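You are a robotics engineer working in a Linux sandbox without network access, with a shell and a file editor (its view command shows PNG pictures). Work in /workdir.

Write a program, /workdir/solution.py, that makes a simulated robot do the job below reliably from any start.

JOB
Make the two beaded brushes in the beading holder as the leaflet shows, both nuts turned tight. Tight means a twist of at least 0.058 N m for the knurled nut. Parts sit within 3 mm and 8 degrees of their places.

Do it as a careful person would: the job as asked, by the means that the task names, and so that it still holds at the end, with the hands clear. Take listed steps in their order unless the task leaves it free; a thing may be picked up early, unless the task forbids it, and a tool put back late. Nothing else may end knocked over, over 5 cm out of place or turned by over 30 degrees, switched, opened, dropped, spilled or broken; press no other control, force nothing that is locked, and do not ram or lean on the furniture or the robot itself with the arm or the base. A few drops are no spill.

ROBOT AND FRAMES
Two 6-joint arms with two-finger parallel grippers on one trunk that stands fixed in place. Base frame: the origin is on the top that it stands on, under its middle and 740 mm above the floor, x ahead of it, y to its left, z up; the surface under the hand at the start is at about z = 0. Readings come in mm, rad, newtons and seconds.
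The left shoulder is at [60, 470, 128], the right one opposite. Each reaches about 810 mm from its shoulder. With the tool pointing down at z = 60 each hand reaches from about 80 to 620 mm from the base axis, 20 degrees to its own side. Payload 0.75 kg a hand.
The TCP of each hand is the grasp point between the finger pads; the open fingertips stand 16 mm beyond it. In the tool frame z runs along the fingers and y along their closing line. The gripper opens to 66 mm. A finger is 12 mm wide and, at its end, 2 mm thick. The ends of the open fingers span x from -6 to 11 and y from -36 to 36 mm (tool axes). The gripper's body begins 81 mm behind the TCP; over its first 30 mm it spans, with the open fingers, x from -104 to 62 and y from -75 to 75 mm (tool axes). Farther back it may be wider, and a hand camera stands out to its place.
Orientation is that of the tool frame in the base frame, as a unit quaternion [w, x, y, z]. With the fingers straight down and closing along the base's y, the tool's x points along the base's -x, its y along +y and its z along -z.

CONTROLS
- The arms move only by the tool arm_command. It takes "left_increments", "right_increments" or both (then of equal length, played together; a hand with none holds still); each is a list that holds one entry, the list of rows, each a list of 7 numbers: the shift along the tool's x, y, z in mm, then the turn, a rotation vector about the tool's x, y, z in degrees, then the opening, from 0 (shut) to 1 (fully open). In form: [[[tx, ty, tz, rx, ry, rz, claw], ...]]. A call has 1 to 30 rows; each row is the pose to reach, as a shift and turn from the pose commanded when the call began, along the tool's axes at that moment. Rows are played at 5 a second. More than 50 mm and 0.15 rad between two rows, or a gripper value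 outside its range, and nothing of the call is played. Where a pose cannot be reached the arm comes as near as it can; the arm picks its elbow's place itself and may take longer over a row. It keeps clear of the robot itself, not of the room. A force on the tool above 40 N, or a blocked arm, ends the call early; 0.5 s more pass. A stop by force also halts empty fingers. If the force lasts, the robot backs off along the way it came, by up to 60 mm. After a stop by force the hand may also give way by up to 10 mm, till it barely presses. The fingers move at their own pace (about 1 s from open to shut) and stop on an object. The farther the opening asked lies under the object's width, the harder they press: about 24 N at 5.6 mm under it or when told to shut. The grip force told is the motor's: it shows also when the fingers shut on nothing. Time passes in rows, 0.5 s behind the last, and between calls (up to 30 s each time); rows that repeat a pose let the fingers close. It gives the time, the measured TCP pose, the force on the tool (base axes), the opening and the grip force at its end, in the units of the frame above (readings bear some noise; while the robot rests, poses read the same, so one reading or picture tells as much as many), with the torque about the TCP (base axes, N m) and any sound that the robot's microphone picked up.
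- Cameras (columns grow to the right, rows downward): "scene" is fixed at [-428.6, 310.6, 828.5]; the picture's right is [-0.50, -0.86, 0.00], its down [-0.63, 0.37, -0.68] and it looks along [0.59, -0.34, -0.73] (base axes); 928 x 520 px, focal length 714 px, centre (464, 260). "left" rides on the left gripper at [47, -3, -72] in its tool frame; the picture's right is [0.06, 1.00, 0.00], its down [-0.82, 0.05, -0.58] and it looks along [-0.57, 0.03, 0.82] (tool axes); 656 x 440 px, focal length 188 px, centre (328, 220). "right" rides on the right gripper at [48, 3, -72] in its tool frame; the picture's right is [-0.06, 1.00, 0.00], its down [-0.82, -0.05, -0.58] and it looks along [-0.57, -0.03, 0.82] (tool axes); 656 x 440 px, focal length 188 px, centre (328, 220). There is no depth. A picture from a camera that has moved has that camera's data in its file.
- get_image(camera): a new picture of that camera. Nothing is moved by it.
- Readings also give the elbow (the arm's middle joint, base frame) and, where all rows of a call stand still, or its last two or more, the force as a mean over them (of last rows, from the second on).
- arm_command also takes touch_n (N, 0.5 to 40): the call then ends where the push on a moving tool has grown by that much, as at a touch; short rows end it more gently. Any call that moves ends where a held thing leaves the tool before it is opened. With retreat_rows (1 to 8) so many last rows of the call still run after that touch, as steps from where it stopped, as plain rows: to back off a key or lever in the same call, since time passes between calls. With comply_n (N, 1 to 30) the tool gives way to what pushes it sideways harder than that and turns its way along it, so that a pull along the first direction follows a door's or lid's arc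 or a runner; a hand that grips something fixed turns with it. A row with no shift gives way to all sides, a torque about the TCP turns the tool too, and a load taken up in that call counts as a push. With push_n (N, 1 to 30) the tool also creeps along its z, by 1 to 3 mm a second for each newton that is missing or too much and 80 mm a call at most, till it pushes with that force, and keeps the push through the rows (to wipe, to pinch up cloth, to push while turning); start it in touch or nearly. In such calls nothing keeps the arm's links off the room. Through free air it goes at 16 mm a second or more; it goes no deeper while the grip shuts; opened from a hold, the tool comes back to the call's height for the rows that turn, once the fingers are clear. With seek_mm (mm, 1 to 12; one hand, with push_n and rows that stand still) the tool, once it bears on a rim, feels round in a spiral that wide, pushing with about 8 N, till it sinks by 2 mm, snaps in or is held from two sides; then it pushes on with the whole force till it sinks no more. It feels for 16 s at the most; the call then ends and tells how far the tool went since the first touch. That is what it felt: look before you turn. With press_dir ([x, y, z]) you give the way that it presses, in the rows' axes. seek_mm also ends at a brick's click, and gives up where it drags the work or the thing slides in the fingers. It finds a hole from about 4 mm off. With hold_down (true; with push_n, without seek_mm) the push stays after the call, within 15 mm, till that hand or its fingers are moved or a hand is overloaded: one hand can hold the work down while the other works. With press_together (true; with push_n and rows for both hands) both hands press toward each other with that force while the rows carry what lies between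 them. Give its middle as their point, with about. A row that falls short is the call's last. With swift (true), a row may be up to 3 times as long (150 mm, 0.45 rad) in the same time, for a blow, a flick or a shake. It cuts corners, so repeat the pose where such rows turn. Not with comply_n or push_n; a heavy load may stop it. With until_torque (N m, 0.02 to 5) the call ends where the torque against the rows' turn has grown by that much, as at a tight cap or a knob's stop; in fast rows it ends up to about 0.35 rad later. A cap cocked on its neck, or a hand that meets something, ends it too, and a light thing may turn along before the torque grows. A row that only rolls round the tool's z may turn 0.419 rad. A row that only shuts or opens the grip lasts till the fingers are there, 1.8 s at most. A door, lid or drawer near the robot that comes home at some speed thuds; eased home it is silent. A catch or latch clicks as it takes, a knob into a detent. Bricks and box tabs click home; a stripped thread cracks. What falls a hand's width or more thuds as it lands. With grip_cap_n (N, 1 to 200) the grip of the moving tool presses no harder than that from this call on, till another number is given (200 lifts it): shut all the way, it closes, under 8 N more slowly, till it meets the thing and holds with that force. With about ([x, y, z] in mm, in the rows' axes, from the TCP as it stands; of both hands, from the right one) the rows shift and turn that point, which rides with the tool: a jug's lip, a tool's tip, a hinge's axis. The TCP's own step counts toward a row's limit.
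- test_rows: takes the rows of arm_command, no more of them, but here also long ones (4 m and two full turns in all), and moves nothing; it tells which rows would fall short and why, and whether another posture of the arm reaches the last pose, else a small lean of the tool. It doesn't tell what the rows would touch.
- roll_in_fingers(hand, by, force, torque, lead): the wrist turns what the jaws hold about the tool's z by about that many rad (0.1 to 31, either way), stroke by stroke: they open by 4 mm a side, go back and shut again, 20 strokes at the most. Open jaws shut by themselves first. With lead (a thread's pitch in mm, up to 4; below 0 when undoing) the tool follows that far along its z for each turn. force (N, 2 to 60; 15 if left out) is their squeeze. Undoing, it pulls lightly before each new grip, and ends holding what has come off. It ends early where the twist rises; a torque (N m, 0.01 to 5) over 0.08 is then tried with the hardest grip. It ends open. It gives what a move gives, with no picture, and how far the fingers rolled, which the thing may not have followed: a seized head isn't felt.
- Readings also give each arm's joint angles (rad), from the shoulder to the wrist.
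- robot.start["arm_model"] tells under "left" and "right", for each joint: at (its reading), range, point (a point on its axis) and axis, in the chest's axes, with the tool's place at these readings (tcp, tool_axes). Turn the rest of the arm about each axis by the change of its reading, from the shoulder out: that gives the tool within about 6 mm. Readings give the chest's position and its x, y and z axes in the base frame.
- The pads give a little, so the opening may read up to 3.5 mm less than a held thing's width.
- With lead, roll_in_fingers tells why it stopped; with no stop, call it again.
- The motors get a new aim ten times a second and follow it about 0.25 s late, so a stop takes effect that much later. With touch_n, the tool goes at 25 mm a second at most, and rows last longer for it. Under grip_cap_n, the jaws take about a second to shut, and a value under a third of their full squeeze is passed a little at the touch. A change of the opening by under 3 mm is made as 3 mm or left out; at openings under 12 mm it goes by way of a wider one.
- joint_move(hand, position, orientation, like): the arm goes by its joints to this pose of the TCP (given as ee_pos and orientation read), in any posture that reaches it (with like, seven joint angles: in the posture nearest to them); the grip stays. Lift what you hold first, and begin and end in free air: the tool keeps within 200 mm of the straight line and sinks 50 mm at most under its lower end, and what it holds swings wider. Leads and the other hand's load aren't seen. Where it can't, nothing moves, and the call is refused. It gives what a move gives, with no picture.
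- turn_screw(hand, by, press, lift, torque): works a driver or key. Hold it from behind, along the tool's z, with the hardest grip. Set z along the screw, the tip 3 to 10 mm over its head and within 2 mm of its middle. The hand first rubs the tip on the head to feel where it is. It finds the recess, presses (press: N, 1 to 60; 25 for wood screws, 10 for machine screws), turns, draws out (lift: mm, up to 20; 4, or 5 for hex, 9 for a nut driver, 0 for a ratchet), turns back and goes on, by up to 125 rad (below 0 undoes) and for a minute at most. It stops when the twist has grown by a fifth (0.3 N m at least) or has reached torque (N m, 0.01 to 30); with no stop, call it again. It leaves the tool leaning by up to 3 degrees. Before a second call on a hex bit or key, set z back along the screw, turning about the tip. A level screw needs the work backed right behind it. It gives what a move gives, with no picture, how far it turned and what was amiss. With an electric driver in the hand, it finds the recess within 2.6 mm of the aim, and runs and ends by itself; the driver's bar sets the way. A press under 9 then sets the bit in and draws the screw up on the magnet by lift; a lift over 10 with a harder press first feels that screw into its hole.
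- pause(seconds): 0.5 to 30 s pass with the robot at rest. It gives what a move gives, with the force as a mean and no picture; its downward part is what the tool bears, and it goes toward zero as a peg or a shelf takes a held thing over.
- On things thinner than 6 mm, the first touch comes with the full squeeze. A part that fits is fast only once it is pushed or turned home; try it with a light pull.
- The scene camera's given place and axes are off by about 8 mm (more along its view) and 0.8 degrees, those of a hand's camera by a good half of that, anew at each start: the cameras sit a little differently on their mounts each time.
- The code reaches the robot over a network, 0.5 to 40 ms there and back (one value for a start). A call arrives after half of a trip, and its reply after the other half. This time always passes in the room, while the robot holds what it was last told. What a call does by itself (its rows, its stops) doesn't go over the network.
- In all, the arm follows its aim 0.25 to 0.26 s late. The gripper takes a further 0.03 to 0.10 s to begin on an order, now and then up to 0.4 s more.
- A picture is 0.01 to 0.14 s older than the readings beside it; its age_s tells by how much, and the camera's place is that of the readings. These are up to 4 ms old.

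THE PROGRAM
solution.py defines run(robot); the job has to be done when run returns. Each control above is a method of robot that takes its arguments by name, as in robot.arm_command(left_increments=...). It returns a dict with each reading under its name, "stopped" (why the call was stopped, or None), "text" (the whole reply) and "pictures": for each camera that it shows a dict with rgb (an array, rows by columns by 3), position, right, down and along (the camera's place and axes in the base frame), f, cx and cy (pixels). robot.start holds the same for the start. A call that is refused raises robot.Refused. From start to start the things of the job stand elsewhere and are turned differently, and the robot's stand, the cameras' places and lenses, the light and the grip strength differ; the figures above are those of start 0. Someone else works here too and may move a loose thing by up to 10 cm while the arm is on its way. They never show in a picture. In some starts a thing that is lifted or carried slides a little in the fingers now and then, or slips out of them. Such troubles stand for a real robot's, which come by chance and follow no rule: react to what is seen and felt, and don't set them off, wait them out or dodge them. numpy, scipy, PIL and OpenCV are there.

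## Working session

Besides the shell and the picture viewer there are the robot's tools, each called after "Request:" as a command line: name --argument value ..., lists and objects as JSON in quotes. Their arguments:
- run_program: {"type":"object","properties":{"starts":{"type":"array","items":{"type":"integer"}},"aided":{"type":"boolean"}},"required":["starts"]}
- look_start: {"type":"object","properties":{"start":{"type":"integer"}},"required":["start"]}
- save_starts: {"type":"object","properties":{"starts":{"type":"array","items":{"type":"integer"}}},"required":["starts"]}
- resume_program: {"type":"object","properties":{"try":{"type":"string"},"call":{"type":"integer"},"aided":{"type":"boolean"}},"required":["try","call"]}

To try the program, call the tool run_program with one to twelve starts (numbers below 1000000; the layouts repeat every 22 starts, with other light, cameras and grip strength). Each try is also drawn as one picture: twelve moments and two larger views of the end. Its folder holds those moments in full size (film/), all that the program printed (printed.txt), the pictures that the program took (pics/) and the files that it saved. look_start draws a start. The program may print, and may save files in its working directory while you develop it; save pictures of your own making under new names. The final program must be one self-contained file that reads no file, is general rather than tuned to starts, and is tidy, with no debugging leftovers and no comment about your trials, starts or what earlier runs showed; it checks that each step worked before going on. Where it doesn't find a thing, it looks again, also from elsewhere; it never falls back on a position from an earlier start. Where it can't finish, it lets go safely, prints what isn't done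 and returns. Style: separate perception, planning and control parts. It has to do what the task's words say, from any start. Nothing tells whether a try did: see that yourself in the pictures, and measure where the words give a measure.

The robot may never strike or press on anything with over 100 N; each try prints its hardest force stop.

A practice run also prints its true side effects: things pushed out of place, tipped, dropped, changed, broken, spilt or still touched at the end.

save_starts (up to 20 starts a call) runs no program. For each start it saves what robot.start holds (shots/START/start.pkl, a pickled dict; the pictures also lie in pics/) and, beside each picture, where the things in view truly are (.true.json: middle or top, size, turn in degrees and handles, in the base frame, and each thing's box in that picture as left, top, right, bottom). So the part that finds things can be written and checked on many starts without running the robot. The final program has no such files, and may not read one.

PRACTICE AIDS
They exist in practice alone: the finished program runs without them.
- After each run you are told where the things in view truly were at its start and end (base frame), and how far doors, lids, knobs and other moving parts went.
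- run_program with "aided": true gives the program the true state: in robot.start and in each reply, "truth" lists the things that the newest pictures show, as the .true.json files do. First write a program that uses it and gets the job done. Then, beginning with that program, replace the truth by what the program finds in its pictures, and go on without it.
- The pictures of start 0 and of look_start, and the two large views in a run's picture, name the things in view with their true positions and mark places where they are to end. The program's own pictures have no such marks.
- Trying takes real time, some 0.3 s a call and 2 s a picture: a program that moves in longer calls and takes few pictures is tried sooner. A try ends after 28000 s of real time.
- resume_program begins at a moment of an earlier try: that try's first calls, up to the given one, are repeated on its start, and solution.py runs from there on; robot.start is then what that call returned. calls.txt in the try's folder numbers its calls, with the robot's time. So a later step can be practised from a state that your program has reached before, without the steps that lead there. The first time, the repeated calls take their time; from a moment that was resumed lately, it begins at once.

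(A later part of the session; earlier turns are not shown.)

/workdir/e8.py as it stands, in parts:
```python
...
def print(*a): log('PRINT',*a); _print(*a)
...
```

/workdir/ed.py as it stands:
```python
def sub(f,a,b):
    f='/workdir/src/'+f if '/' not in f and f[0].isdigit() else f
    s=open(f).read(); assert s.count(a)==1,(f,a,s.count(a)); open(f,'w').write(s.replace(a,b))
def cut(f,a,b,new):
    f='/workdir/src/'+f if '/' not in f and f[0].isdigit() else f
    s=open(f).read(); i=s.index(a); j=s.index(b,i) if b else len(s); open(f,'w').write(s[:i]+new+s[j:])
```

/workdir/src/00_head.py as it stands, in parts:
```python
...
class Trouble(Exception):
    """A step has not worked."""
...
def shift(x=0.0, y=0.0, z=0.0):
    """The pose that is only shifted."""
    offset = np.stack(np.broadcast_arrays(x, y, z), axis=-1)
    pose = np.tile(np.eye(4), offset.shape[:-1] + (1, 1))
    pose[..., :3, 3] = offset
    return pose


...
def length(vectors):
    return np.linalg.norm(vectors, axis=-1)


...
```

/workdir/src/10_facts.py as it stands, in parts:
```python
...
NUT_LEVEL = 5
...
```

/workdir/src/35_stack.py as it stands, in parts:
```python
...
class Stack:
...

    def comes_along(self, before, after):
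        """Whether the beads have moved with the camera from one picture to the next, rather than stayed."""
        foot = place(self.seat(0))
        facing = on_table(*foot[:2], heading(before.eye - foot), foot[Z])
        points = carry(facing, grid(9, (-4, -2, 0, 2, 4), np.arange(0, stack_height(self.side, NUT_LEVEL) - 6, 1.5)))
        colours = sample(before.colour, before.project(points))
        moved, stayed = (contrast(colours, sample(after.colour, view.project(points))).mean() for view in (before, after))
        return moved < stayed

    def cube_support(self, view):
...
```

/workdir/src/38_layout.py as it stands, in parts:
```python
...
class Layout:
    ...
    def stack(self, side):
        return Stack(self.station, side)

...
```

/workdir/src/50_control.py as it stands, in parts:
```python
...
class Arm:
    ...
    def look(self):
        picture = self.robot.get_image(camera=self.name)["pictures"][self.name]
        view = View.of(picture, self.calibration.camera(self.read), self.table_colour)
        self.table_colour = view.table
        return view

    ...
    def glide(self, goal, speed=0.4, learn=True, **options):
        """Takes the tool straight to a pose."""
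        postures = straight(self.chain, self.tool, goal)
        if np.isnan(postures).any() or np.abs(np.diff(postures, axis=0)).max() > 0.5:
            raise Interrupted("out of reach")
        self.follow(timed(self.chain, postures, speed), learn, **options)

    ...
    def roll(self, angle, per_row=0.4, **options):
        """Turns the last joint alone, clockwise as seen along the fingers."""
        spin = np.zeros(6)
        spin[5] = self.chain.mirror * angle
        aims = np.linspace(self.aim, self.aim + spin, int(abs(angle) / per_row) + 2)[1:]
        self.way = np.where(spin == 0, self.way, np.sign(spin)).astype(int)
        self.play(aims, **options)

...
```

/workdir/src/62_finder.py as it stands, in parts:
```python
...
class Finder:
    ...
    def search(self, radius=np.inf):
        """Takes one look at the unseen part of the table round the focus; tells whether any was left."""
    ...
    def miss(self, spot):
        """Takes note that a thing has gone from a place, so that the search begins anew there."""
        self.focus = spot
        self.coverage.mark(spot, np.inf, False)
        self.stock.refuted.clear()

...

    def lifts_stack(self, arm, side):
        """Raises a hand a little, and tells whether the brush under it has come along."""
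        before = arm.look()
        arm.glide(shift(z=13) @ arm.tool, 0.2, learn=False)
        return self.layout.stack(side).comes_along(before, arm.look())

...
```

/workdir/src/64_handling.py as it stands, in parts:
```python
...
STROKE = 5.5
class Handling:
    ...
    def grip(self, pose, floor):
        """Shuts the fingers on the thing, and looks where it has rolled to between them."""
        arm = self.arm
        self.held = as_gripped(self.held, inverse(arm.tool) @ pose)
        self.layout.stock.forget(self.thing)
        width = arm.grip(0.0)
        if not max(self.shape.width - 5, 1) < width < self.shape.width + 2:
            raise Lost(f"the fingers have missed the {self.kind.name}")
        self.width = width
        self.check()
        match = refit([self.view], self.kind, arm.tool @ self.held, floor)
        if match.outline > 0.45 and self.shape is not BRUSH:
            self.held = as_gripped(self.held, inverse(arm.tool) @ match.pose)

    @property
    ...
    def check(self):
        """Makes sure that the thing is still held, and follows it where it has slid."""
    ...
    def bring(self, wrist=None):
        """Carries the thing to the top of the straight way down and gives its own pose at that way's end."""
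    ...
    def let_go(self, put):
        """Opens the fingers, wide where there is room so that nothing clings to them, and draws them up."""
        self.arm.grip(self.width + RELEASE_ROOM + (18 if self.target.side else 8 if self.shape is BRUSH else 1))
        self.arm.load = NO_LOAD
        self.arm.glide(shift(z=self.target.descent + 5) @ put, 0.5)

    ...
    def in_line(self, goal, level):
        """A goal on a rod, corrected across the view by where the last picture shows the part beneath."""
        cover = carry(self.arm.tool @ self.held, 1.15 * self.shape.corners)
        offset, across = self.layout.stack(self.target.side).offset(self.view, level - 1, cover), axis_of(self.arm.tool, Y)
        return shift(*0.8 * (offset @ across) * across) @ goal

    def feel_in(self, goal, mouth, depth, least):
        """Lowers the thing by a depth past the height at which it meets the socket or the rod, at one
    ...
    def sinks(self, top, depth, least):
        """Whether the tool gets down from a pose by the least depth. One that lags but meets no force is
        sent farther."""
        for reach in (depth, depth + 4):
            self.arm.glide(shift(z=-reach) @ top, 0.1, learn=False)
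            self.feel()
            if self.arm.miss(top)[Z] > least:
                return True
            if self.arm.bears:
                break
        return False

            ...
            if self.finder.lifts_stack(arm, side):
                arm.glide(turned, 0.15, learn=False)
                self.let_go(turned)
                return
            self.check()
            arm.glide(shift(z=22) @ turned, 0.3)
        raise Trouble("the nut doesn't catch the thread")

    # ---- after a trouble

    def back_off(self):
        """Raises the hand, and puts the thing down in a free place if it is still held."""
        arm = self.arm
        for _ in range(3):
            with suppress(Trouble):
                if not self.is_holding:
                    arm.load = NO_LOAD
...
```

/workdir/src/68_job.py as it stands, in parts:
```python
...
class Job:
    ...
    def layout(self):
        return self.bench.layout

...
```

View /workdir/v/a.png

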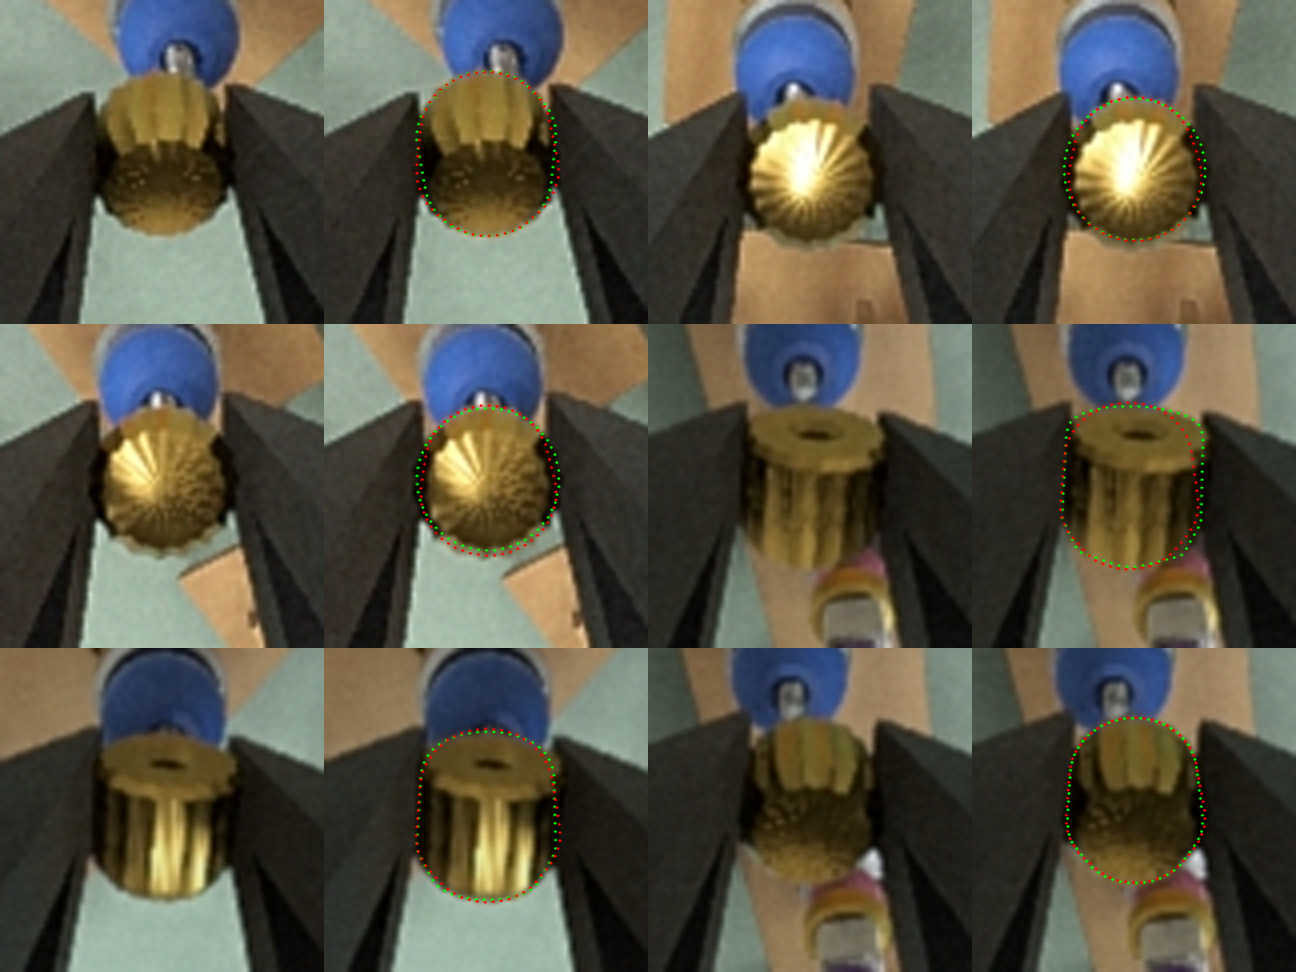

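```bash
cd /workdir && for s in 118 128; do echo == $s; grep -n -B7 -A14 "fingers have missed" runs/032_start$s/log.txt | cut -c1-190; done; grep -h "PRINT" runs/032_*/log.txt | sed 's/.*PRINT//' | sort | uniq -c | sort -rn
```

```text
== 118
1-[45 71s] stock [('brown contour brush', [161.0, -325.0, 26.0], 0.7), ('pink blush brush', [162.0, -248.0, 26.0], 0.69), ('pink round bead', [42.0, 100.0, 9.0], 0.86), ('red round bead', [1
2-[45 71s] search False [165. -51.   0.] 0.45
3-[48 82s] inspect teal cube bead [92. 24.  8.] -> teal cube bead [92.4 25.1  7.9] q 1.03 no truth
4-[48 82s] == teal cube bead right cost 60 None take [96.8 26.2 20.5] yaw -15 slant 10 put [  28.2 -167.7   20.6] yaw -0 slant 10
5-[51 91s] again teal cube bead [92.1 24.4  7.9] o 0.80 b 1.00 no truth [-0.7 -0.3  0.  -0.  -0.  -0. ]
6-[55 95s] grip 0.0 18.6
7:[55 95s] PRINT Trouble with the teal cube bead: the fingers have missed the teal cube bead.
8-[59 101s] search True [97. 25. 20.] 0.09
9-[62 108s] search True [97. 25. 20.] 0.17
10-[64 110s] search True [97. 25. 20.] 0.27
11-[67 117s] search True [97. 25. 20.] 0.29
12-[69 119s] search True [97. 25. 20.] 0.34
13-[69 119s] search False [97. 25. 20.] 0.34
14-[71 122s] inspect teal cube bead [92. 24.  8.] -> teal cube bead [92.8 23.9  7.9] q 0.97 no truth
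15-[71 122s] == teal cube bead right cost 60 None take [97.2 25.1 20.5] yaw -15 slant 10 put [  28.2 -167.7   20.6] yaw -0 slant 10
16-[73 124s] again teal cube bead [92.1 23.6  7.9] o 0.80 b 1.00 no truth [-0.7  0.3  0.  -0.   0.  -2.3]
17-[77 129s] grip 0.0 15.2
18-[78 129s] held None w 15.2 blind: no truth
19-[80 130s] held None w 14.8 blind: no truth
20-[80 130s] PRINT Trouble with the teal cube bead: the teal cube bead lies badly in the fingers.
21-[83 135s] held None w 14.8 blind: no truth
== 128
1-[45 70s] stock [('brown contour brush', [163.0, -219.0, 27.0], 0.68), ('pink blush brush', [163.0, -143.0, 27.0], 0.64), ('pink round bead', [231.0, 46.0, 9.0], 1.02), ('red round bead', [
2-[45 70s] search False [165.  54.   0.] 0.46
3-[47 77s] inspect white cube bead [ 97. -16.   8.] -> white cube bead [ 96.3 -15.3   7.9] q 1.08 no truth
4-[47 77s] == white cube bead left cost 72 None take [100.7 -16.4  20.5] yaw 15 slant 10 put [288.7 217.1  20.6] yaw 75 slant 10
5-[50 87s] again white cube bead [ 97.2 -16.8   7.9] o 0.62 b 1.00 no truth [-0.7 -1.7 -0.  -0.   0.  -1.8]
6-[55 92s] grip 0.0 19.2
7:[55 92s] PRINT Trouble with the white cube bead: the fingers have missed the white cube bead.
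8-[59 98s] search True [101. -19.  21.] 0.1
9-[61 100s] search True [101. -19.  21.] 0.12
10-[64 106s] search True [101. -19.  21.] 0.19
11-[66 109s] search True [101. -19.  21.] 0.27
12-[69 116s] search True [101. -19.  21.] 0.32
13-[71 118s] search True [101. -19.  21.] 0.35
14-[71 118s] search False [101. -19.  21.] 0.35
15-[73 123s] inspect white cube bead [ 97. -18.   8.] -> white cube bead [ 97.  -18.9   7.9] q 1.06 no truth
16-[73 123s] == white cube bead left cost 63 None take [101.5 -20.   20.5] yaw 15 slant 10 put [288.7 217.1  20.6] yaw 75 slant 10
17-[75 126s] again white cube bead [ 97.2 -17.6   7.9] o 0.60 b 1.00 no truth [ 1.   0.8  0.   0.   0.  -2.6]
18-[81 132s] grip 0.0 14.8
19-[82 132s] held None w 14.8 blind: no truth
20-[84 134s] held None w 14.8 blind: no truth
21-[86 138s] held None w 14.8 blind: no truth
     12  Both brushes are made.
      7  Trouble with the knurled nut: the way down isn't free.
      1  Trouble with the white cube bead: the fingers have missed the white cube bead.
      1  Trouble with the teal cube bead: the teal cube bead lies badly in the fingers.
      1  Trouble with the teal cube bead: the fingers have missed the teal cube bead.
      1  Trouble with the purple barrel bead: the purple barrel bead isn't where it was.
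      1  Trouble with the purple barrel bead: out of reach.
      1  Trouble with the knurled nut: the nut doesn't catch the thread.
      1  Trouble with the blue round bead: the way down isn't free.
      1  The white cube bead seems to have slid in the fingers.
      1  The knurled nut seems to have slid in the fingers.
```

```bash
cd /workdir && cat src/42_grasps.py src/44_planner.py
```

```text
# ======================================================================================================
# PLANNING: grasps
# ======================================================================================================

HOVER = 42.0
FINGER_ROOM = 14.0
RELEASE_ROOM = 9.0
ROD_GRIP = 23.0
SIDE_HOVER, SIDE_OPENING = 95.0, 44.0


def load_balls(shape, held):
    """A held thing as balls in the tool frame."""
    if shape is BRUSH:
        own = np.vstack([balls(0, (-5, 5), np.arange(-52, 0, 11), 8), balls(0, 0, np.arange(10, ROD_TIP, 9), 3)])
    else:
        own = balls(0, 0, 0, min(shape.width, shape.height) / 2)
    return np.c_[carry(held, own[:, :3]), own[:, 3]]


def spins(shape):
    """Turns about its own axis that leave a shape as it is."""
    return turn(Z, np.arange(0, 360, {CUBE: 90, BRUSH: 180}.get(shape, 15)) * DEG)


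def equivalents(shape, pose):
    """All frames that describe a thing as it lies."""
    if shape not in (CUBE, BRUSH) and abs(pose[Z, Z]) < 0.99:
        pose = pointing(place(pose), axis_of(pose, Z))
    frames = pose @ spins(shape)
    return np.concatenate([frames, frames @ turn(Y, np.pi)]) if len(shape.mouths) == 2 else frames


@dataclass
class Grasps:
    """Ways to take a thing: frames on it, poses of such a frame in the tool frame, and a cost for each
    pair of a hold and a frame."""
    frames: np.ndarray
    holds: np.ndarray
    costs: np.ndarray

    @property
    def takes(self):
        return self.frames @ inverse(self.holds)[:, None]


def part_hold(half_height, tilt, roll=0.0, along=FINGERTIP[X]):
    """The pose of an upright part in the tool frame, with the fingertips clear of what it stands on."""
    lopsided = np.abs(np.sin(roll))
    past_middle = (half_height - 1.8 - 5 * np.abs(np.sin(tilt)) - 17 * lopsided) / np.cos(tilt)
    return shift(along, 0, FINGERTIP[Z] - np.clip(past_middle, 1.5 - 6 * lopsided, 6)) @ turn(X, roll) @ turn(Y, tilt - np.pi)


NUT_HOLD = part_hold(NUT.height / 2, 0.0, along=0.0)


def exact_grasps(shape, pose, for_screwing=False):
    """Grasps in which the fingers lie along the thing, so that it can be turned over or fitted. A brush is
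    held by its rod, best with the camera on the side of its head."""
    frames = equivalents(shape, pose)
    if shape is BRUSH:
        tilts, rolls = grid((-62, -55, -48, -41, -34, 34, 41, 48, 55, 62), (0, 4, -4, 10, -10, 17, -17, 24, -24)).T
        holds = shift(FINGERTIP[X], 0, 9) @ turn(Y, tilts * DEG - np.pi) @ shift(z=-ROD_GRIP) @ turn(Z, rolls * DEG)
        costs = np.abs(np.abs(tilts) - 48) / 3 + 8 * (tilts < 0)
    elif for_screwing:
        holds, costs = NUT_HOLD[None], np.zeros(1)
    else:
        tilts = np.array((0, 6, -6, 12, -12, 22, -22, 32, -32, -37, 41, -41, -45, 49, -49, 53))
        holds, costs = part_hold(shape.height / 2, tilts * DEG), np.abs(tilts) / 2.5
    return Grasps(frames, holds, costs[:, None] + np.zeros(len(frames)))


def rough_grasps(shape, pose, is_wedged=False):
    """Grasps from any side, which only serve to fetch a part out of a cramped place. For one that is
    wedged in, the hand leans far sideways and takes it near an edge of the fingers."""
    frames = shift(*place(pose)) @ turn(Z, np.arange(0, 360, 5 if is_wedged else 7.5) * DEG)
    spans = np.ptp(carry(inverse(frames) @ pose, shape.corners)[..., Y], axis=-1)
    if is_wedged:
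        tilts, rolls, along = grid((0, 5, -5, 12, -12, 25, -25), (22, -22, 30, -30), (1, 8)).T
    else:
        tilts, rolls, along = grid((0, 5, -5, 10, -10, 17, -17, 25, -25, 35, -35, 45, -45), (0, 10, -10), FINGERTIP[X]).T
    costs = (8 + np.abs(tilts) / 5 + np.abs(rolls) / 2)[:, None] + 2.5 * (spans - spans.min())
    return Grasps(frames, part_hold(shape.reach_down(pose), tilts * DEG, rolls * DEG, along), costs)


def as_gripped(planned, measured):
    """The pose in which the shut fingers hold a thing that lies so between the open ones: they centre
    it, and square it as planned, but leave its pitch."""
    pitch = gap(inverse(planned), inverse(measured))[3 + Y]
    return shift(measured[X, 3], planned[Y, 3], measured[Z, 3]) @ turn(Y, -pitch) @ shift(*-place(planned)) @ planned


def crowding(space, tools, floor, lifts):
    """A cost for each pose of the tool that is reached straight from above, through the given heights
    over it: infinite where something is in the way, and small where there is room all round."""
    postures = np.array([space.chain.solve(shift(z=lift) @ tools) for lift in lifts])
    ease, lopsided = space.chain.ease(postures).min(axis=0), np.abs(axis_of(tools, Y)[..., Z])
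    possible = (ease > 0) & (axis_of(tools, Z)[..., Z] < -0.42) & (lopsided < 0.52)
    possible &= np.ptp(np.nan_to_num(postures), axis=0).max(axis=-1) < 1.2
    room = np.full(ease.shape, np.inf)
    for level in postures:
        if possible.any():
            body, tips = space.split_gaps(level[possible], floor)
            room[possible] = np.minimum(room[possible], body)
            possible[possible] = (body > 2.5) & (tips > 0)
    return np.where(possible, np.maximum(22 - room, 0) ** 2 / 9 + 25 * (np.maximum(0.3 - ease, 0) + lopsided), np.inf)


def take_costs(space, takes, floor):
    return crowding(space, takes, floor, (0, 14, HOVER))


@dataclass
class Target:
    """Where a thing is to go: its possible poses, the height that it then rests on, how far above that
    the straight way down begins, and the side whose socket it is, if any."""
    poses: np.ndarray
    floor: float
    descent: float
    side: str = None

    def puts(self, space, held):
        """The tool's poses on setting it down, with their costs."""
        tools = self.poses @ inverse(held)
        return tools, crowding(space, tools, self.floor, np.linspace(0, self.descent, 4))


@dataclass
class Transfer:
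    """A way to move a thing: the hand, the thing's pose in the tool frame, the tool's poses on taking it
    and on setting it down, and the target."""
    hand: str
    held: np.ndarray
    take: np.ndarray
    put: np.ndarray
    target: Target
    cost: float


def cheapest(transfers):
    return min(filter(None, transfers), key=lambda transfer: transfer.cost, default=None)


def plan_transfer(hand, taking, putting, pose, floor, grasps, target):
    """The cheapest transfer of a thing, or None. Taking and putting are the arm's spaces then; the
    target's poses are those of the grasps' frames."""
    takes, best = grasps.takes, None
    costs = grasps.costs + take_costs(taking, takes, floor)
    for k in np.argsort(costs.min(axis=1)):
        if costs[k].min() >= (best.cost if best else np.inf):
            break
        puts, put_costs = target.puts(putting, grasps.holds[k])
        wrist_turns = np.nan_to_num(taking.chain.solve(takes[k])[:, None, 5] - taking.chain.solve(puts)[:, 5])
        totals = costs[k][:, None] + put_costs + 0.6 * np.abs(wrist_turns)
        i, j = np.unravel_index(np.argmin(totals), totals.shape)
        if np.isfinite(totals[i, j]):
            own = replace(target, poses=target.poses @ inverse(grasps.frames[i]) @ pose)
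            best = cheapest([best, Transfer(hand, inverse(takes[k, i]) @ pose, takes[k, i], puts[j], own, totals[i, j])])
    return best
# ======================================================================================================
# PLANNING: where to look from, and which move to make
# ======================================================================================================

SIGHT_ORIGIN, SIGHT_LINE = np.array([47.0, 0.0, -72.0]), np.array([-0.163, 0.0, 0.987])
SIGHT_TURNS = grid(np.arange(0, 360, 20), np.arange(-40, 41, 10)) * DEG
YAWS = turn(Z, np.arange(0, 360, 15) * DEG)

# Costs: of a transfer that is still easy, of going by way of the table, and of a take that has failed.
EASY, RELAY, SHUNNED = 30.0, 25.0, 30.0


def ready_turns(shape):
    """The turns in which a thing lies ready to be brought to its seat."""
    return YAWS @ BRUSH_LYING if shape is BRUSH else YAWS


def table_target(shape, turns, spot):
    return Target(shape.resting(turns, spot[X], spot[Y], 0.0), 0.0, HOVER)


def parking(chain):
    """The posture in which an arm waits, out of the other's way."""
    return chain.solve(tool_down(chain.shoulder * (1, 1, 0) + (220, -20 * np.sign(chain.shoulder[Y]), 230), 0.0))


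class Planner:
    """Plans for one arm at a time, with the other one parked."""

    def __init__(self, layout, chains):
        self.layout, self.chains = layout, chains
        self.shunned = []

    def space(self, hand, opening, *but):
        other = next(chain for name, chain in self.chains.items() if name != hand)
        return Space(self.chains[hand], self.layout.solids(*but) + arm_solids(other, parking(other)), opening)

    def viewpoints(self, hand, opening, spot, distance, wanted_slant, earlier):
        """Postures that show a spot clear of the fingers, with costs; earlier eyes are to be avoided."""
        ranges = distance * np.array([1.0, 1.25, 1.6])[:, None]
        tools = (tool_down(spot, *SIGHT_TURNS.T)[:, None] @ shift(*-(SIGHT_ORIGIN + SIGHT_LINE * ranges).T)).reshape(-1, 4, 4)
        postures = self.chains[hand].solve(tools)
        eyes = carry(tools, [SIGHT_ORIGIN])[:, 0]
        usable = self.chains[hand].ease(postures) > 0.05
        screens = [solid for solid in self.layout.screens() if solid.name != "stack" or distances([solid], spot)[0] > 4.5]
        usable[usable] = in_sight(eyes[usable], spot, screens, 4.0)
        postures, eyes = postures[usable], eyes[usable]
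        if not usable.any():
            return postures, np.zeros(0)
        room, lines = self.space(hand, opening).clearance(postures), unit(eyes - spot)
        costs = (np.abs(slant(lines) - wanted_slant) / DEG + 70 * (length(eyes - spot) / distance - 1)
                 + 1.5 * np.maximum(32 - room, 0) + 25 * ~in_sight(eyes, spot + 14 * lines, screens, 12.0))
        for eye in earlier:
            costs += 1.2 * np.maximum(60 - np.arccos(np.clip(lines @ unit(eye - spot), -1, 1)) / DEG, 0)
        return postures[room > 14], costs[room > 14]

    def transfer(self, thing, grasps, target):
        """The cheapest transfer by either arm, or None."""
        width, floor = thing.kind.shape.width, self.layout.floor(thing.middle)
        for take in self.shunned:
            apart = gap(take, grasps.takes)
            is_alike = length(apart[..., 3:]) < 20 * DEG
            is_parallel = axis_of(grasps.takes, Z) @ axis_of(take, Z) > np.cos(13 * DEG)
            grasps = replace(grasps, costs=grasps.costs + SHUNNED * (length(apart[..., :3]) < 20) * (1.0 * is_alike + is_parallel))
        return cheapest(
            plan_transfer(hand, self.space(hand, width + FINGER_ROOM, thing),
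                          self.space(hand, width + RELEASE_ROOM, thing, target.side), thing.pose, floor, grasps, target)
            for hand in self.chains)

    def direct(self, thing, side, level):
        """The transfer that brings a thing to its seat, or None."""
        shape = thing.kind.shape
        if shape is BRUSH:
            floor, descent = HOLDER_TOP + COLLAR_TOP, HEAD_LENGTH + 20
        elif is_upright(thing.kind, thing.pose):
            floor, descent = HOLDER_TOP + stack_height(side, level), ROD_TIP - stack_height(side, level) + 20
        else:
            return None
        target = Target(self.layout.seat(side, level) @ spins(shape), floor, descent, side)
        return self.transfer(thing, exact_grasps(shape, thing.pose, shape is NUT), target)

    def staging_spots(self, thing, near, cells, count=7):
        """Places among these cells on the bare table that have room all round, best first."""
        cells = cells[(cells[:, Z] < 10) & in_work_area(self.layout.station, cells, 100)] * (1, 1, 0)
        low, high = (distances(self.layout.solids(thing), cells + z * UP).min(axis=1) for z in (10, 110))
        needed = 85 if thing.kind.shape is BRUSH else 40
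        costs = (0.12 * length(cells - near) + 0.05 * length(cells - thing.middle)
                 + 0.6 * np.maximum(needed + 25 - low, 0) + 0.5 * np.maximum(115 - high, 0))
        costs[low < needed] = np.inf
        spots = []
        while len(spots) < count and np.isfinite(costs.min()):
            spots.append(cells[np.argmin(costs)])
            costs[length(cells - spots[-1]) < 65] = np.inf
        return spots

    def stagings(self, thing, spot):
        """Transfers to a spot on the table, the most useful first: one that makes the thing ready for its
        seat, one that lays down a nut that stands on its head, and one that leaves a part as it is."""
        shape, grasps = thing.kind.shape, exact_grasps(thing.kind.shape, thing.pose)
        yield self.transfer(thing, grasps, table_target(shape, ready_turns(shape), spot))
        if shape is NUT and thing.pose[Z, Z] < -0.9:
            yield self.transfer(thing, grasps, table_target(shape, np.concatenate([YAWS @ turn(Y, k * np.pi / 2) for k in (1, -1)]), spot))
        if shape is not BRUSH:
            target = Target(shift(*spot[:2], shape.reach_down(thing.pose)) @ YAWS, 0.0, HOVER)
            yield (self.transfer(thing, rough_grasps(shape, thing.pose), target)
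                   or self.transfer(thing, rough_grasps(shape, thing.pose, is_wedged=True), target))

    def relay(self, thing, side, level, cells):
        """The transfer to a place on the table from which a thing goes on best, or None. Its cost includes
        that of going on."""
        best = None
        for number, spot in enumerate(self.staging_spots(thing, place(self.layout.seat(side, level)), cells)):
            for transfer in filter(None, self.stagings(thing, spot)):
                if best is None or transfer.cost + RELAY < best.cost:
                    best = cheapest([best, self.with_way_on(thing, transfer, side, level)])
                if transfer.cost < 1.5 * EASY:
                    break
            if best and best.cost < RELAY + EASY * (1 + number / 2):
                break
        return best

    def with_way_on(self, thing, transfer, side, level):
        """A transfer to the table, narrowed to the pose from which the thing goes on best."""
        shape = thing.kind.shape
        puts, costs = transfer.target.puts(self.space(transfer.hand, shape.width + RELEASE_ROOM, thing), transfer.held)
        others = Planner(replace(self.layout, stock=Stock([each for each in self.layout.stock.things if each is not thing])), self.chains)
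        if is_upright(thing.kind, transfer.put @ transfer.held):
            onward = others.onward_cost(replace(thing, pose=transfer.put @ transfer.held), side, level)
            return replace(transfer, cost=transfer.cost + RELAY + onward)
        options = [replace(transfer, put=put, target=replace(transfer.target, poses=pose[None]), cost=(
            transfer.cost + cost - costs.min() + RELAY + others.onward_cost(replace(thing, pose=pose), side, level)))
            for put, pose, cost in list(zip(puts, transfer.target.poses, costs))[::2] if cost < costs.min() + 10]
        return cheapest(options)

    def onward_cost(self, thing, side, level):
        """What it would cost to bring a thing to its seat, or first to stand it up."""
        shape = thing.kind.shape
        if shape is BRUSH or is_upright(thing.kind, thing.pose):
            extra, transfer = 0.0, self.direct(thing, side, level)
        else:
            extra, transfer = RELAY, self.transfer(thing, exact_grasps(shape, thing.pose), table_target(shape, YAWS, thing.middle))
        return extra + (transfer.cost if transfer else 5 * EASY)

    def next_move(self, thing, side, level, cells):
        """The best next move of a thing on its way to its seat, or None."""
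        direct = self.direct(thing, side, level)
        return direct if direct and direct.cost < RELAY + EASY else cheapest([direct, self.relay(thing, side, level, cells)])

    def refuge(self, hand, kind, held, tool, cells):
        """A target on the table for a thing that is held and can't go on, in whatever way it may lie."""
        shape = kind.shape
        thing, space = Thing(kind, tool @ held, 0.0, 0.0), self.space(hand, shape.width + RELEASE_ROOM)
        for turns in (ready_turns(shape), YAWS @ turn(Y, np.pi) @ shift(*-place(held)) @ held):
            for spot in self.staging_spots(thing, thing.middle, cells):
                target = table_target(shape, turns, spot)
                if np.isfinite(target.puts(space, held)[1].min()):
                    return target
        raise Trouble(f"there is no place to put the {kind.name} down")

    def screwing_arm(self, side):
        """The arm that is most at ease upright over a nut, and a pose of its tool round the nut."""
        tools = self.layout.seat(side, NUT_LEVEL) @ spins(NUT) @ inverse(NUT_HOLD)
        hand = max(self.chains, key=lambda name: self.chains[name].ease(self.chains[name].solve(tools)).max())
        return hand, tools[0]

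    def cube_turning(self, side, yaw, goal):
        """The transfer that turns a mounted cube from a yaw as far toward a goal as one arm can, holding it
        from the side under the upper beads; or None. It may be gripped a little askew."""
        level, tilts = CUBE_LEVELS[side], np.array((50, 55, 60, -50, -55, -60)) * DEG
        yaws = np.linspace(yaw, goal, int(abs(goal - yaw) / (3 * DEG)) + 2)
        poses = shift(z=1.5) @ self.layout.seat(side, level) @ turn(Z, yaws)
        holds = (part_hold(CUBE.height / 2, tilts)[:, None] @ spins(CUBE)).reshape(-1, 4, 4)
        tools, floor, transfers = poses[:, None] @ inverse(holds), HOLDER_TOP + stack_height(side, level), []
        for hand, chain in self.chains.items():
            costs = crowding(self.space(hand, SIDE_OPENING, side), tools, floor, np.linspace(0, SIDE_HOVER, 4))
            for first, last in itertools.combinations(range(len(yaws)), 2):
                totals = costs[first:last + 1].max(axis=0) + 25 * first + 20 * (len(yaws) - 1 - last)
                totals[~(np.abs(chain.solve(tools[last]) - chain.solve(tools[first])).max(axis=-1) < 1.5)] = np.inf
                k = np.argmin(totals)
                if first < 3 and np.isfinite(totals[k]):
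                    target = Target(poses[last][None], floor, SIDE_HOVER, side)
                    transfers.append(Transfer(hand, holds[k], tools[first, k], tools[last, k], target, totals[k]))
        return cheapest(transfers)

    def is_hemmed_in(self, thing):
        """Whether a part is harder to take once the brushes stand beaded in the holder, and hard at that."""
        built = Planner(replace(self.layout, levels=dict.fromkeys(RECIPE, NUT_LEVEL + 1)), self.chains)
        later = built.least_take_cost(thing)
        return later > EASY and not later < self.least_take_cost(thing) + 5

    def least_take_cost(self, thing):
        grasps, floor = exact_grasps(thing.kind.shape, thing.pose), self.layout.floor(thing.middle)
        spaces = [self.space(hand, thing.kind.shape.width + FINGER_ROOM, thing) for hand in self.chains]
        return min(np.min(grasps.costs + take_costs(space, grasps.takes, floor)) for space in spaces)
```

```bash
cd /workdir && grep -c "way down isn't free" runs/032_*/log.txt runs/027_*/log.txt | grep -v ':0'; for f in $(grep -l "way down isn't free" runs/032_*/log.txt); do echo $f; grep -B3 -A3 "way down isn't free" $f | grep -v TEXT | cut -c1-170; done
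```

```text
runs/032_start121/log.txt:3
runs/032_start123/log.txt:2
runs/032_start125/log.txt:2
runs/032_start127/log.txt:1
runs/032_start121/log.txt
[47 78s] inspect blue round bead [98.  2.  9.] -> blue round bead [97.2  1.5  9. ] q 1.09 no truth
[47 78s] == blue round bead right cost 69 None take [102.2   1.5  18.5] yaw -0 slant 6 put [  28.3 -150.5   18.5] yaw -0 slant 6
[50 85s] again blue round bead [97.5  1.5  9. ] o 0.72 b 1.00 no truth [ 0.4  0.  -0.   0.  -0.   0. ]
[50 85s] PRINT Trouble with the blue round bead: the way down isn't free.
[52 88s] search False [164. -51.   0.] 0.47
[54 91s] inspect blue round bead [98.  2.  9.] -> blue round bead [97.3  2.   9. ] q 1.03 no truth
[54 91s] == blue round bead right cost 129 None take [102.3   2.   18.5] yaw -0 slant 6 put [ -12.1 -209.1   18.5] yaw 15 slant 6
--
[313 452s] inspect knurled nut [ -41. -348.    8.] -> knurled nut [ -41.  -348.     8.5] q 1.08 no truth
[313 452s] == knurled nut right cost 18 left take [ -41.  -348.    18.5] yaw 165 slant 0 put [163.7  -9.  154.5] yaw 120 slant 0
[316 460s] again knurled nut [ -41.2 -347.8    8.5] o 0.80 b 0.91 no truth [-0.2  0.3 -0.  -0.  -0.  -0. ]
[317 460s] PRINT Trouble with the knurled nut: the way down isn't free.
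[324 471s] inspect knurled nut [ -41. -348.    9.] -> knurled nut [ -41.1 -348.     8.6] q 1.07 no truth
[324 471s] == knurled nut right cost 50 left take [ -41.1 -348.    18.6] yaw 90 slant 0 put [163.7  -9.  154.5] yaw 45 slant 0
[326 477s] again knurled nut [ -41.3 -347.5    8.5] o 0.78 b 1.00 no truth [-0.2  0.5 -0.1 -0.   0.  -0. ]
[327 477s] PRINT Trouble with the knurled nut: the way down isn't free.
[334 488s] inspect knurled nut [ -41. -347.    9.] -> knurled nut [ -41.1 -347.8    8.8] q 1.09 no truth
[334 488s] == knurled nut right cost 34 None take [ -46.6 -342.3   17.3] yaw 135 slant 22 put [  15.8 -148.5   17. ] yaw 165 slant 22
[336 494s] again knurled nut [ -41.5 -347.5    8.5] o 0.75 b 0.92 no truth [-0.4  0.2 -0.3  0.   0.   0. ]
runs/032_start123/log.txt
[291 428s] inspect knurled nut [  22. -335.    9.] -> knurled nut [  22.1 -335.1    8.7] q 1.09 no truth
[291 428s] == knurled nut right cost 46 None take [  21.8 -334.9   20.2] yaw -30 slant 22 put [ 23.5 149.2  20. ] yaw 120 slant 22
[293 430s] again knurled nut [  22.1 -334.9    8.6] o 0.78 b 0.84 no truth [-0.   0.2 -0.1 -0.   0.   0. ]
[294 430s] PRINT Trouble with the knurled nut: the way down isn't free.
[300 443s] inspect knurled nut [  22. -335.    9.] -> knurled nut [  22.4 -335.1    8.6] q 1.11 no truth
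[300 443s] == knurled nut right cost 47 None take [  22.5 -334.9   20.1] yaw -120 slant 22 put [ 23.5 149.2  20. ] yaw 120 slant 22
[303 454s] again knurled nut [  22.1 -335.1    8.5] o 0.81 b 0.88 no truth [-0.3  0.  -0.   0.  -0.   0. ]
[304 454s] PRINT Trouble with the knurled nut: the way down isn't free.
[310 468s] inspect knurled nut [  22. -335.    9.] -> knurled nut [  21.9 -335.     8.6] q 1.02 no truth
[310 468s] == knurled nut right cost 50 None take [  21.9 -329.    17.8] yaw 90 slant 12 put [ 26.3 144.3  17.7] yaw -60 slant 12
[313 475s] again knurled nut [  21.9 -335.1    8.5] o 0.69 b 1.00 no truth [ 0.  -0.  -0.1  0.  -0.   0. ]
runs/032_start125/log.txt
[281 407s] inspect knurled nut [ -33. -343.    9.] -> knurled nut [ -33.2 -342.9    8.7] q 1.10 no truth
[281 407s] == knurled nut right cost 18 left take [ -33.2 -342.9   18.7] yaw 90 slant 0 put [160.9  -8.5 154.5] yaw 45 slant 0
[283 412s] again knurled nut [ -33.2 -342.9    8.5] o 0.74 b 1.00 no truth [-0.  -0.  -0.1 -0.  -0.  -0. ]
[284 412s] PRINT Trouble with the knurled nut: the way down isn't free.
[291 423s] inspect knurled nut [ -33. -343.    9.] -> knurled nut [ -33.2 -343.     8.5] q 1.10 no truth
[291 423s] == knurled nut right cost 50 left take [ -33.2 -342.9   18.5] yaw 165 slant 0 put [160.9  -8.5 154.5] yaw 120 slant 0
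[293 429s] again knurled nut [ -33.  -342.7    8.5] o 0.75 b 1.00 no truth [ 0.2  0.2 -0.  -0.  -0.   0. ]
[294 429s] PRINT Trouble with the knurled nut: the way down isn't free.
[301 440s] inspect knurled nut [ -33. -343.    9.] -> knurled nut [ -33.3 -343.     8.6] q 1.09 no truth
[301 440s] == knurled nut right cost 34 None take [ -38.7 -337.5   17.1] yaw 135 slant 22 put [  15.1 -164.8   17. ] yaw 135 slant 22
[304 448s] again knurled nut [ -33.4 -342.9    8.5] o 0.83 b 0.95 no truth [-0.2  0.1 -0.1  0.  -0.   0. ]
runs/032_start127/log.txt
[451 684s] inspect knurled nut [ 149. -355.    9.] -> knurled nut [ 148.7 -354.8    8.6] q 1.04 no truth
[451 684s] == knurled nut right cost 44 right take [ 148.7 -354.8   18.6] yaw 15 slant 0 put [165.5 -42.8 154.5] yaw 45 slant 0
[453 689s] again knurled nut [ 148.8 -354.5    8.5] o 0.77 b 0.50 no truth [ 0.1  0.3 -0.  -0.   0.  -0. ]
[454 689s] PRINT Trouble with the knurled nut: the way down isn't free.
[460 699s] inspect knurled nut [ 149. -354.    9.] -> knurled nut [ 148.8 -354.7    8.6] q 0.90 no truth
[460 699s] == knurled nut right cost 35 None take [ 152.6 -348.    17.1] yaw 60 slant 22 put [  19.3 -154.4   17. ] yaw 135 slant 22
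[462 705s] again knurled nut [ 148.6 -354.7    8.5] o 0.76 b 0.62 no truth [-0.2  0.1 -0.1  0.  -0.   0. ]
```

```bash
cd /workdir && cp -r src old/src_ctx8 && cat > p1.py <<'E'
from ed import *
sub('src/35_stack.py','''    def comes_along(self, before, after):
        """Whether the beads have moved with the camera from one picture to the next, rather than stayed."""''','''    def comes_along(self, before, after):
        """How sure it is, from 0 to 1, that the beads have moved with the camera from one picture to the next."""''')
sub('src/35_stack.py','        return moved < stayed\n','        return stayed / (moved + stayed + 1e-9)\n')
sub('src/62_finder.py','''    def lifts_stack(self, arm, side):
        """Raises a hand a little, and tells whether the brush under it has come along."""
        before = arm.look()
        arm.glide(shift(z=13) @ arm.tool, 0.2, learn=False)
        return self.layout.stack(side).comes_along(before, arm.look())''','''    def lifts_stack(self, arm, side, certainty=0.5):
        """Raises a hand a little, and tells whether the brush under it has come along."""
        before = arm.look()
        arm.glide(shift(z=13) @ arm.tool, 0.2, learn=False)
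        return self.layout.stack(side).comes_along(before, arm.look()) > certainty''')
cut('src/64_handling.py','''        arm = self.arm
        for _ in range(3):
            self.feel_in(self.in_line(self.bring(wrist=-STROKE / 2)''','''    # ---- after a trouble''','''        arm = self.arm
        self.feel_in(self.in_line(self.bring(wrist=-STROKE / 2), NUT_LEVEL), tip, 7, 2.7)
        arm.roll(STROKE / 2 - arm.wrist, 0.25)
        turned = arm.tool
        if not self.finder.lifts_stack(arm, side, certainty=0.72):
            self.check()
            arm.glide(shift(z=22) @ turned, 0.3)
            raise Trouble("the nut doesn't catch the thread")
        arm.glide(turned, 0.15, learn=False)
        self.let_go(turned)

''')
sub('src/64_handling.py','''        """Whether the tool gets down from a pose by the least depth. One that lags but meets no force is
        sent farther."""''','''        """Whether the tool gets straight down from a pose by the least depth. One that lags but meets no
        force is sent farther."""''')
sub('src/64_handling.py','''            if self.arm.miss(top)[Z] > least:
                return True
''','''            miss = self.arm.miss(top)
            if miss[Z] > least:
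                return length(miss[:2]) < 4.5
''')
E
cat ed.py; python p1.py; diff -r old/src_ctx8 src; grep -h PROBE runs/032_*/log.txt runs/027_*/log.txt | python -c "
import sys,re,numpy as np
for l in sys.stdin:
    m=re.search(r'PROBE (.*) (True|False) \[(.*)\]',l); v=np.array(m[3].split(),float)
    if np.hypot(*v[:2])>2.6 or m[2]=='False': print(l.strip())
"
```

```text
def sub(f,a,b):
    f='/workdir/src/'+f if '/' not in f and f[0].isdigit() else f
    s=open(f).read(); assert s.count(a)==1,(f,a,s.count(a)); open(f,'w').write(s.replace(a,b))
def cut(f,a,b,new):
    f='/workdir/src/'+f if '/' not in f and f[0].isdigit() else f
    s=open(f).read(); i=s.index(a); j=s.index(b,i) if b else len(s); open(f,'w').write(s[:i]+new+s[j:])
diff -r old/src_ctx8/35_stack.py src/35_stack.py
40c40
<         """Whether the beads have moved with the camera from one picture to the next, rather than stayed."""
---
>         """How sure it is, from 0 to 1, that the beads have moved with the camera from one picture to the next."""
46c46
<         return moved < stayed
---
>         return stayed / (moved + stayed + 1e-9)
diff -r old/src_ctx8/62_finder.py src/62_finder.py
105c105
<     def lifts_stack(self, arm, side):
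---
>     def lifts_stack(self, arm, side, certainty=0.5):
109c109
<         return self.layout.stack(side).comes_along(before, arm.look())
---
>         return self.layout.stack(side).comes_along(before, arm.look()) > certainty
diff -r old/src_ctx8/64_handling.py src/64_handling.py
173,174c173,174
<         """Whether the tool gets down from a pose by the least depth. One that lags but meets no force is
<         sent farther."""
---
>         """Whether the tool gets straight down from a pose by the least depth. One that lags but meets no
>         force is sent farther."""
178,179c178,180
<             if self.arm.miss(top)[Z] > least:
<                 return True
---
>             miss = self.arm.miss(top)
>             if miss[Z] > least:
>                 return length(miss[:2]) < 4.5
195,202c196,199
<         for _ in range(3):
<             self.feel_in(self.in_line(self.bring(wrist=-STROKE / 2), NUT_LEVEL), tip, 7, 2.7)
<             arm.roll(STROKE / 2 - arm.wrist, 0.25)
<             turned = arm.tool
<             if self.finder.lifts_stack(arm, side):
<                 arm.glide(turned, 0.15, learn=False)
<                 self.let_go(turned)
<                 return
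---
>         self.feel_in(self.in_line(self.bring(wrist=-STROKE / 2), NUT_LEVEL), tip, 7, 2.7)
>         arm.roll(STROKE / 2 - arm.wrist, 0.25)
>         turned = arm.tool
>         if not self.finder.lifts_stack(arm, side, certainty=0.72):
205c202,204
<         raise Trouble("the nut doesn't catch the thread")
---
>             raise Trouble("the nut doesn't catch the thread")
>         arm.glide(turned, 0.15, learn=False)
>         self.let_go(turned)
[468 722s] PROBE knurled nut True [-6.5 -1.9  3.5] 13.5
[282 399s] PROBE purple barrel bead False [0.8 2.7 1.2] 17.7
[309 431s] PROBE blue round bead False [0.4 4.  1.8] 12.0
[370 635s] PROBE purple barrel bead False [ 0.5 -0.1  1. ] 19.2
[428 704s] PROBE knurled nut False [-1.  -1.7  1. ] 12.4
[437 711s] PROBE knurled nut False [-0.5 -2.9  1.1] 14.3
```

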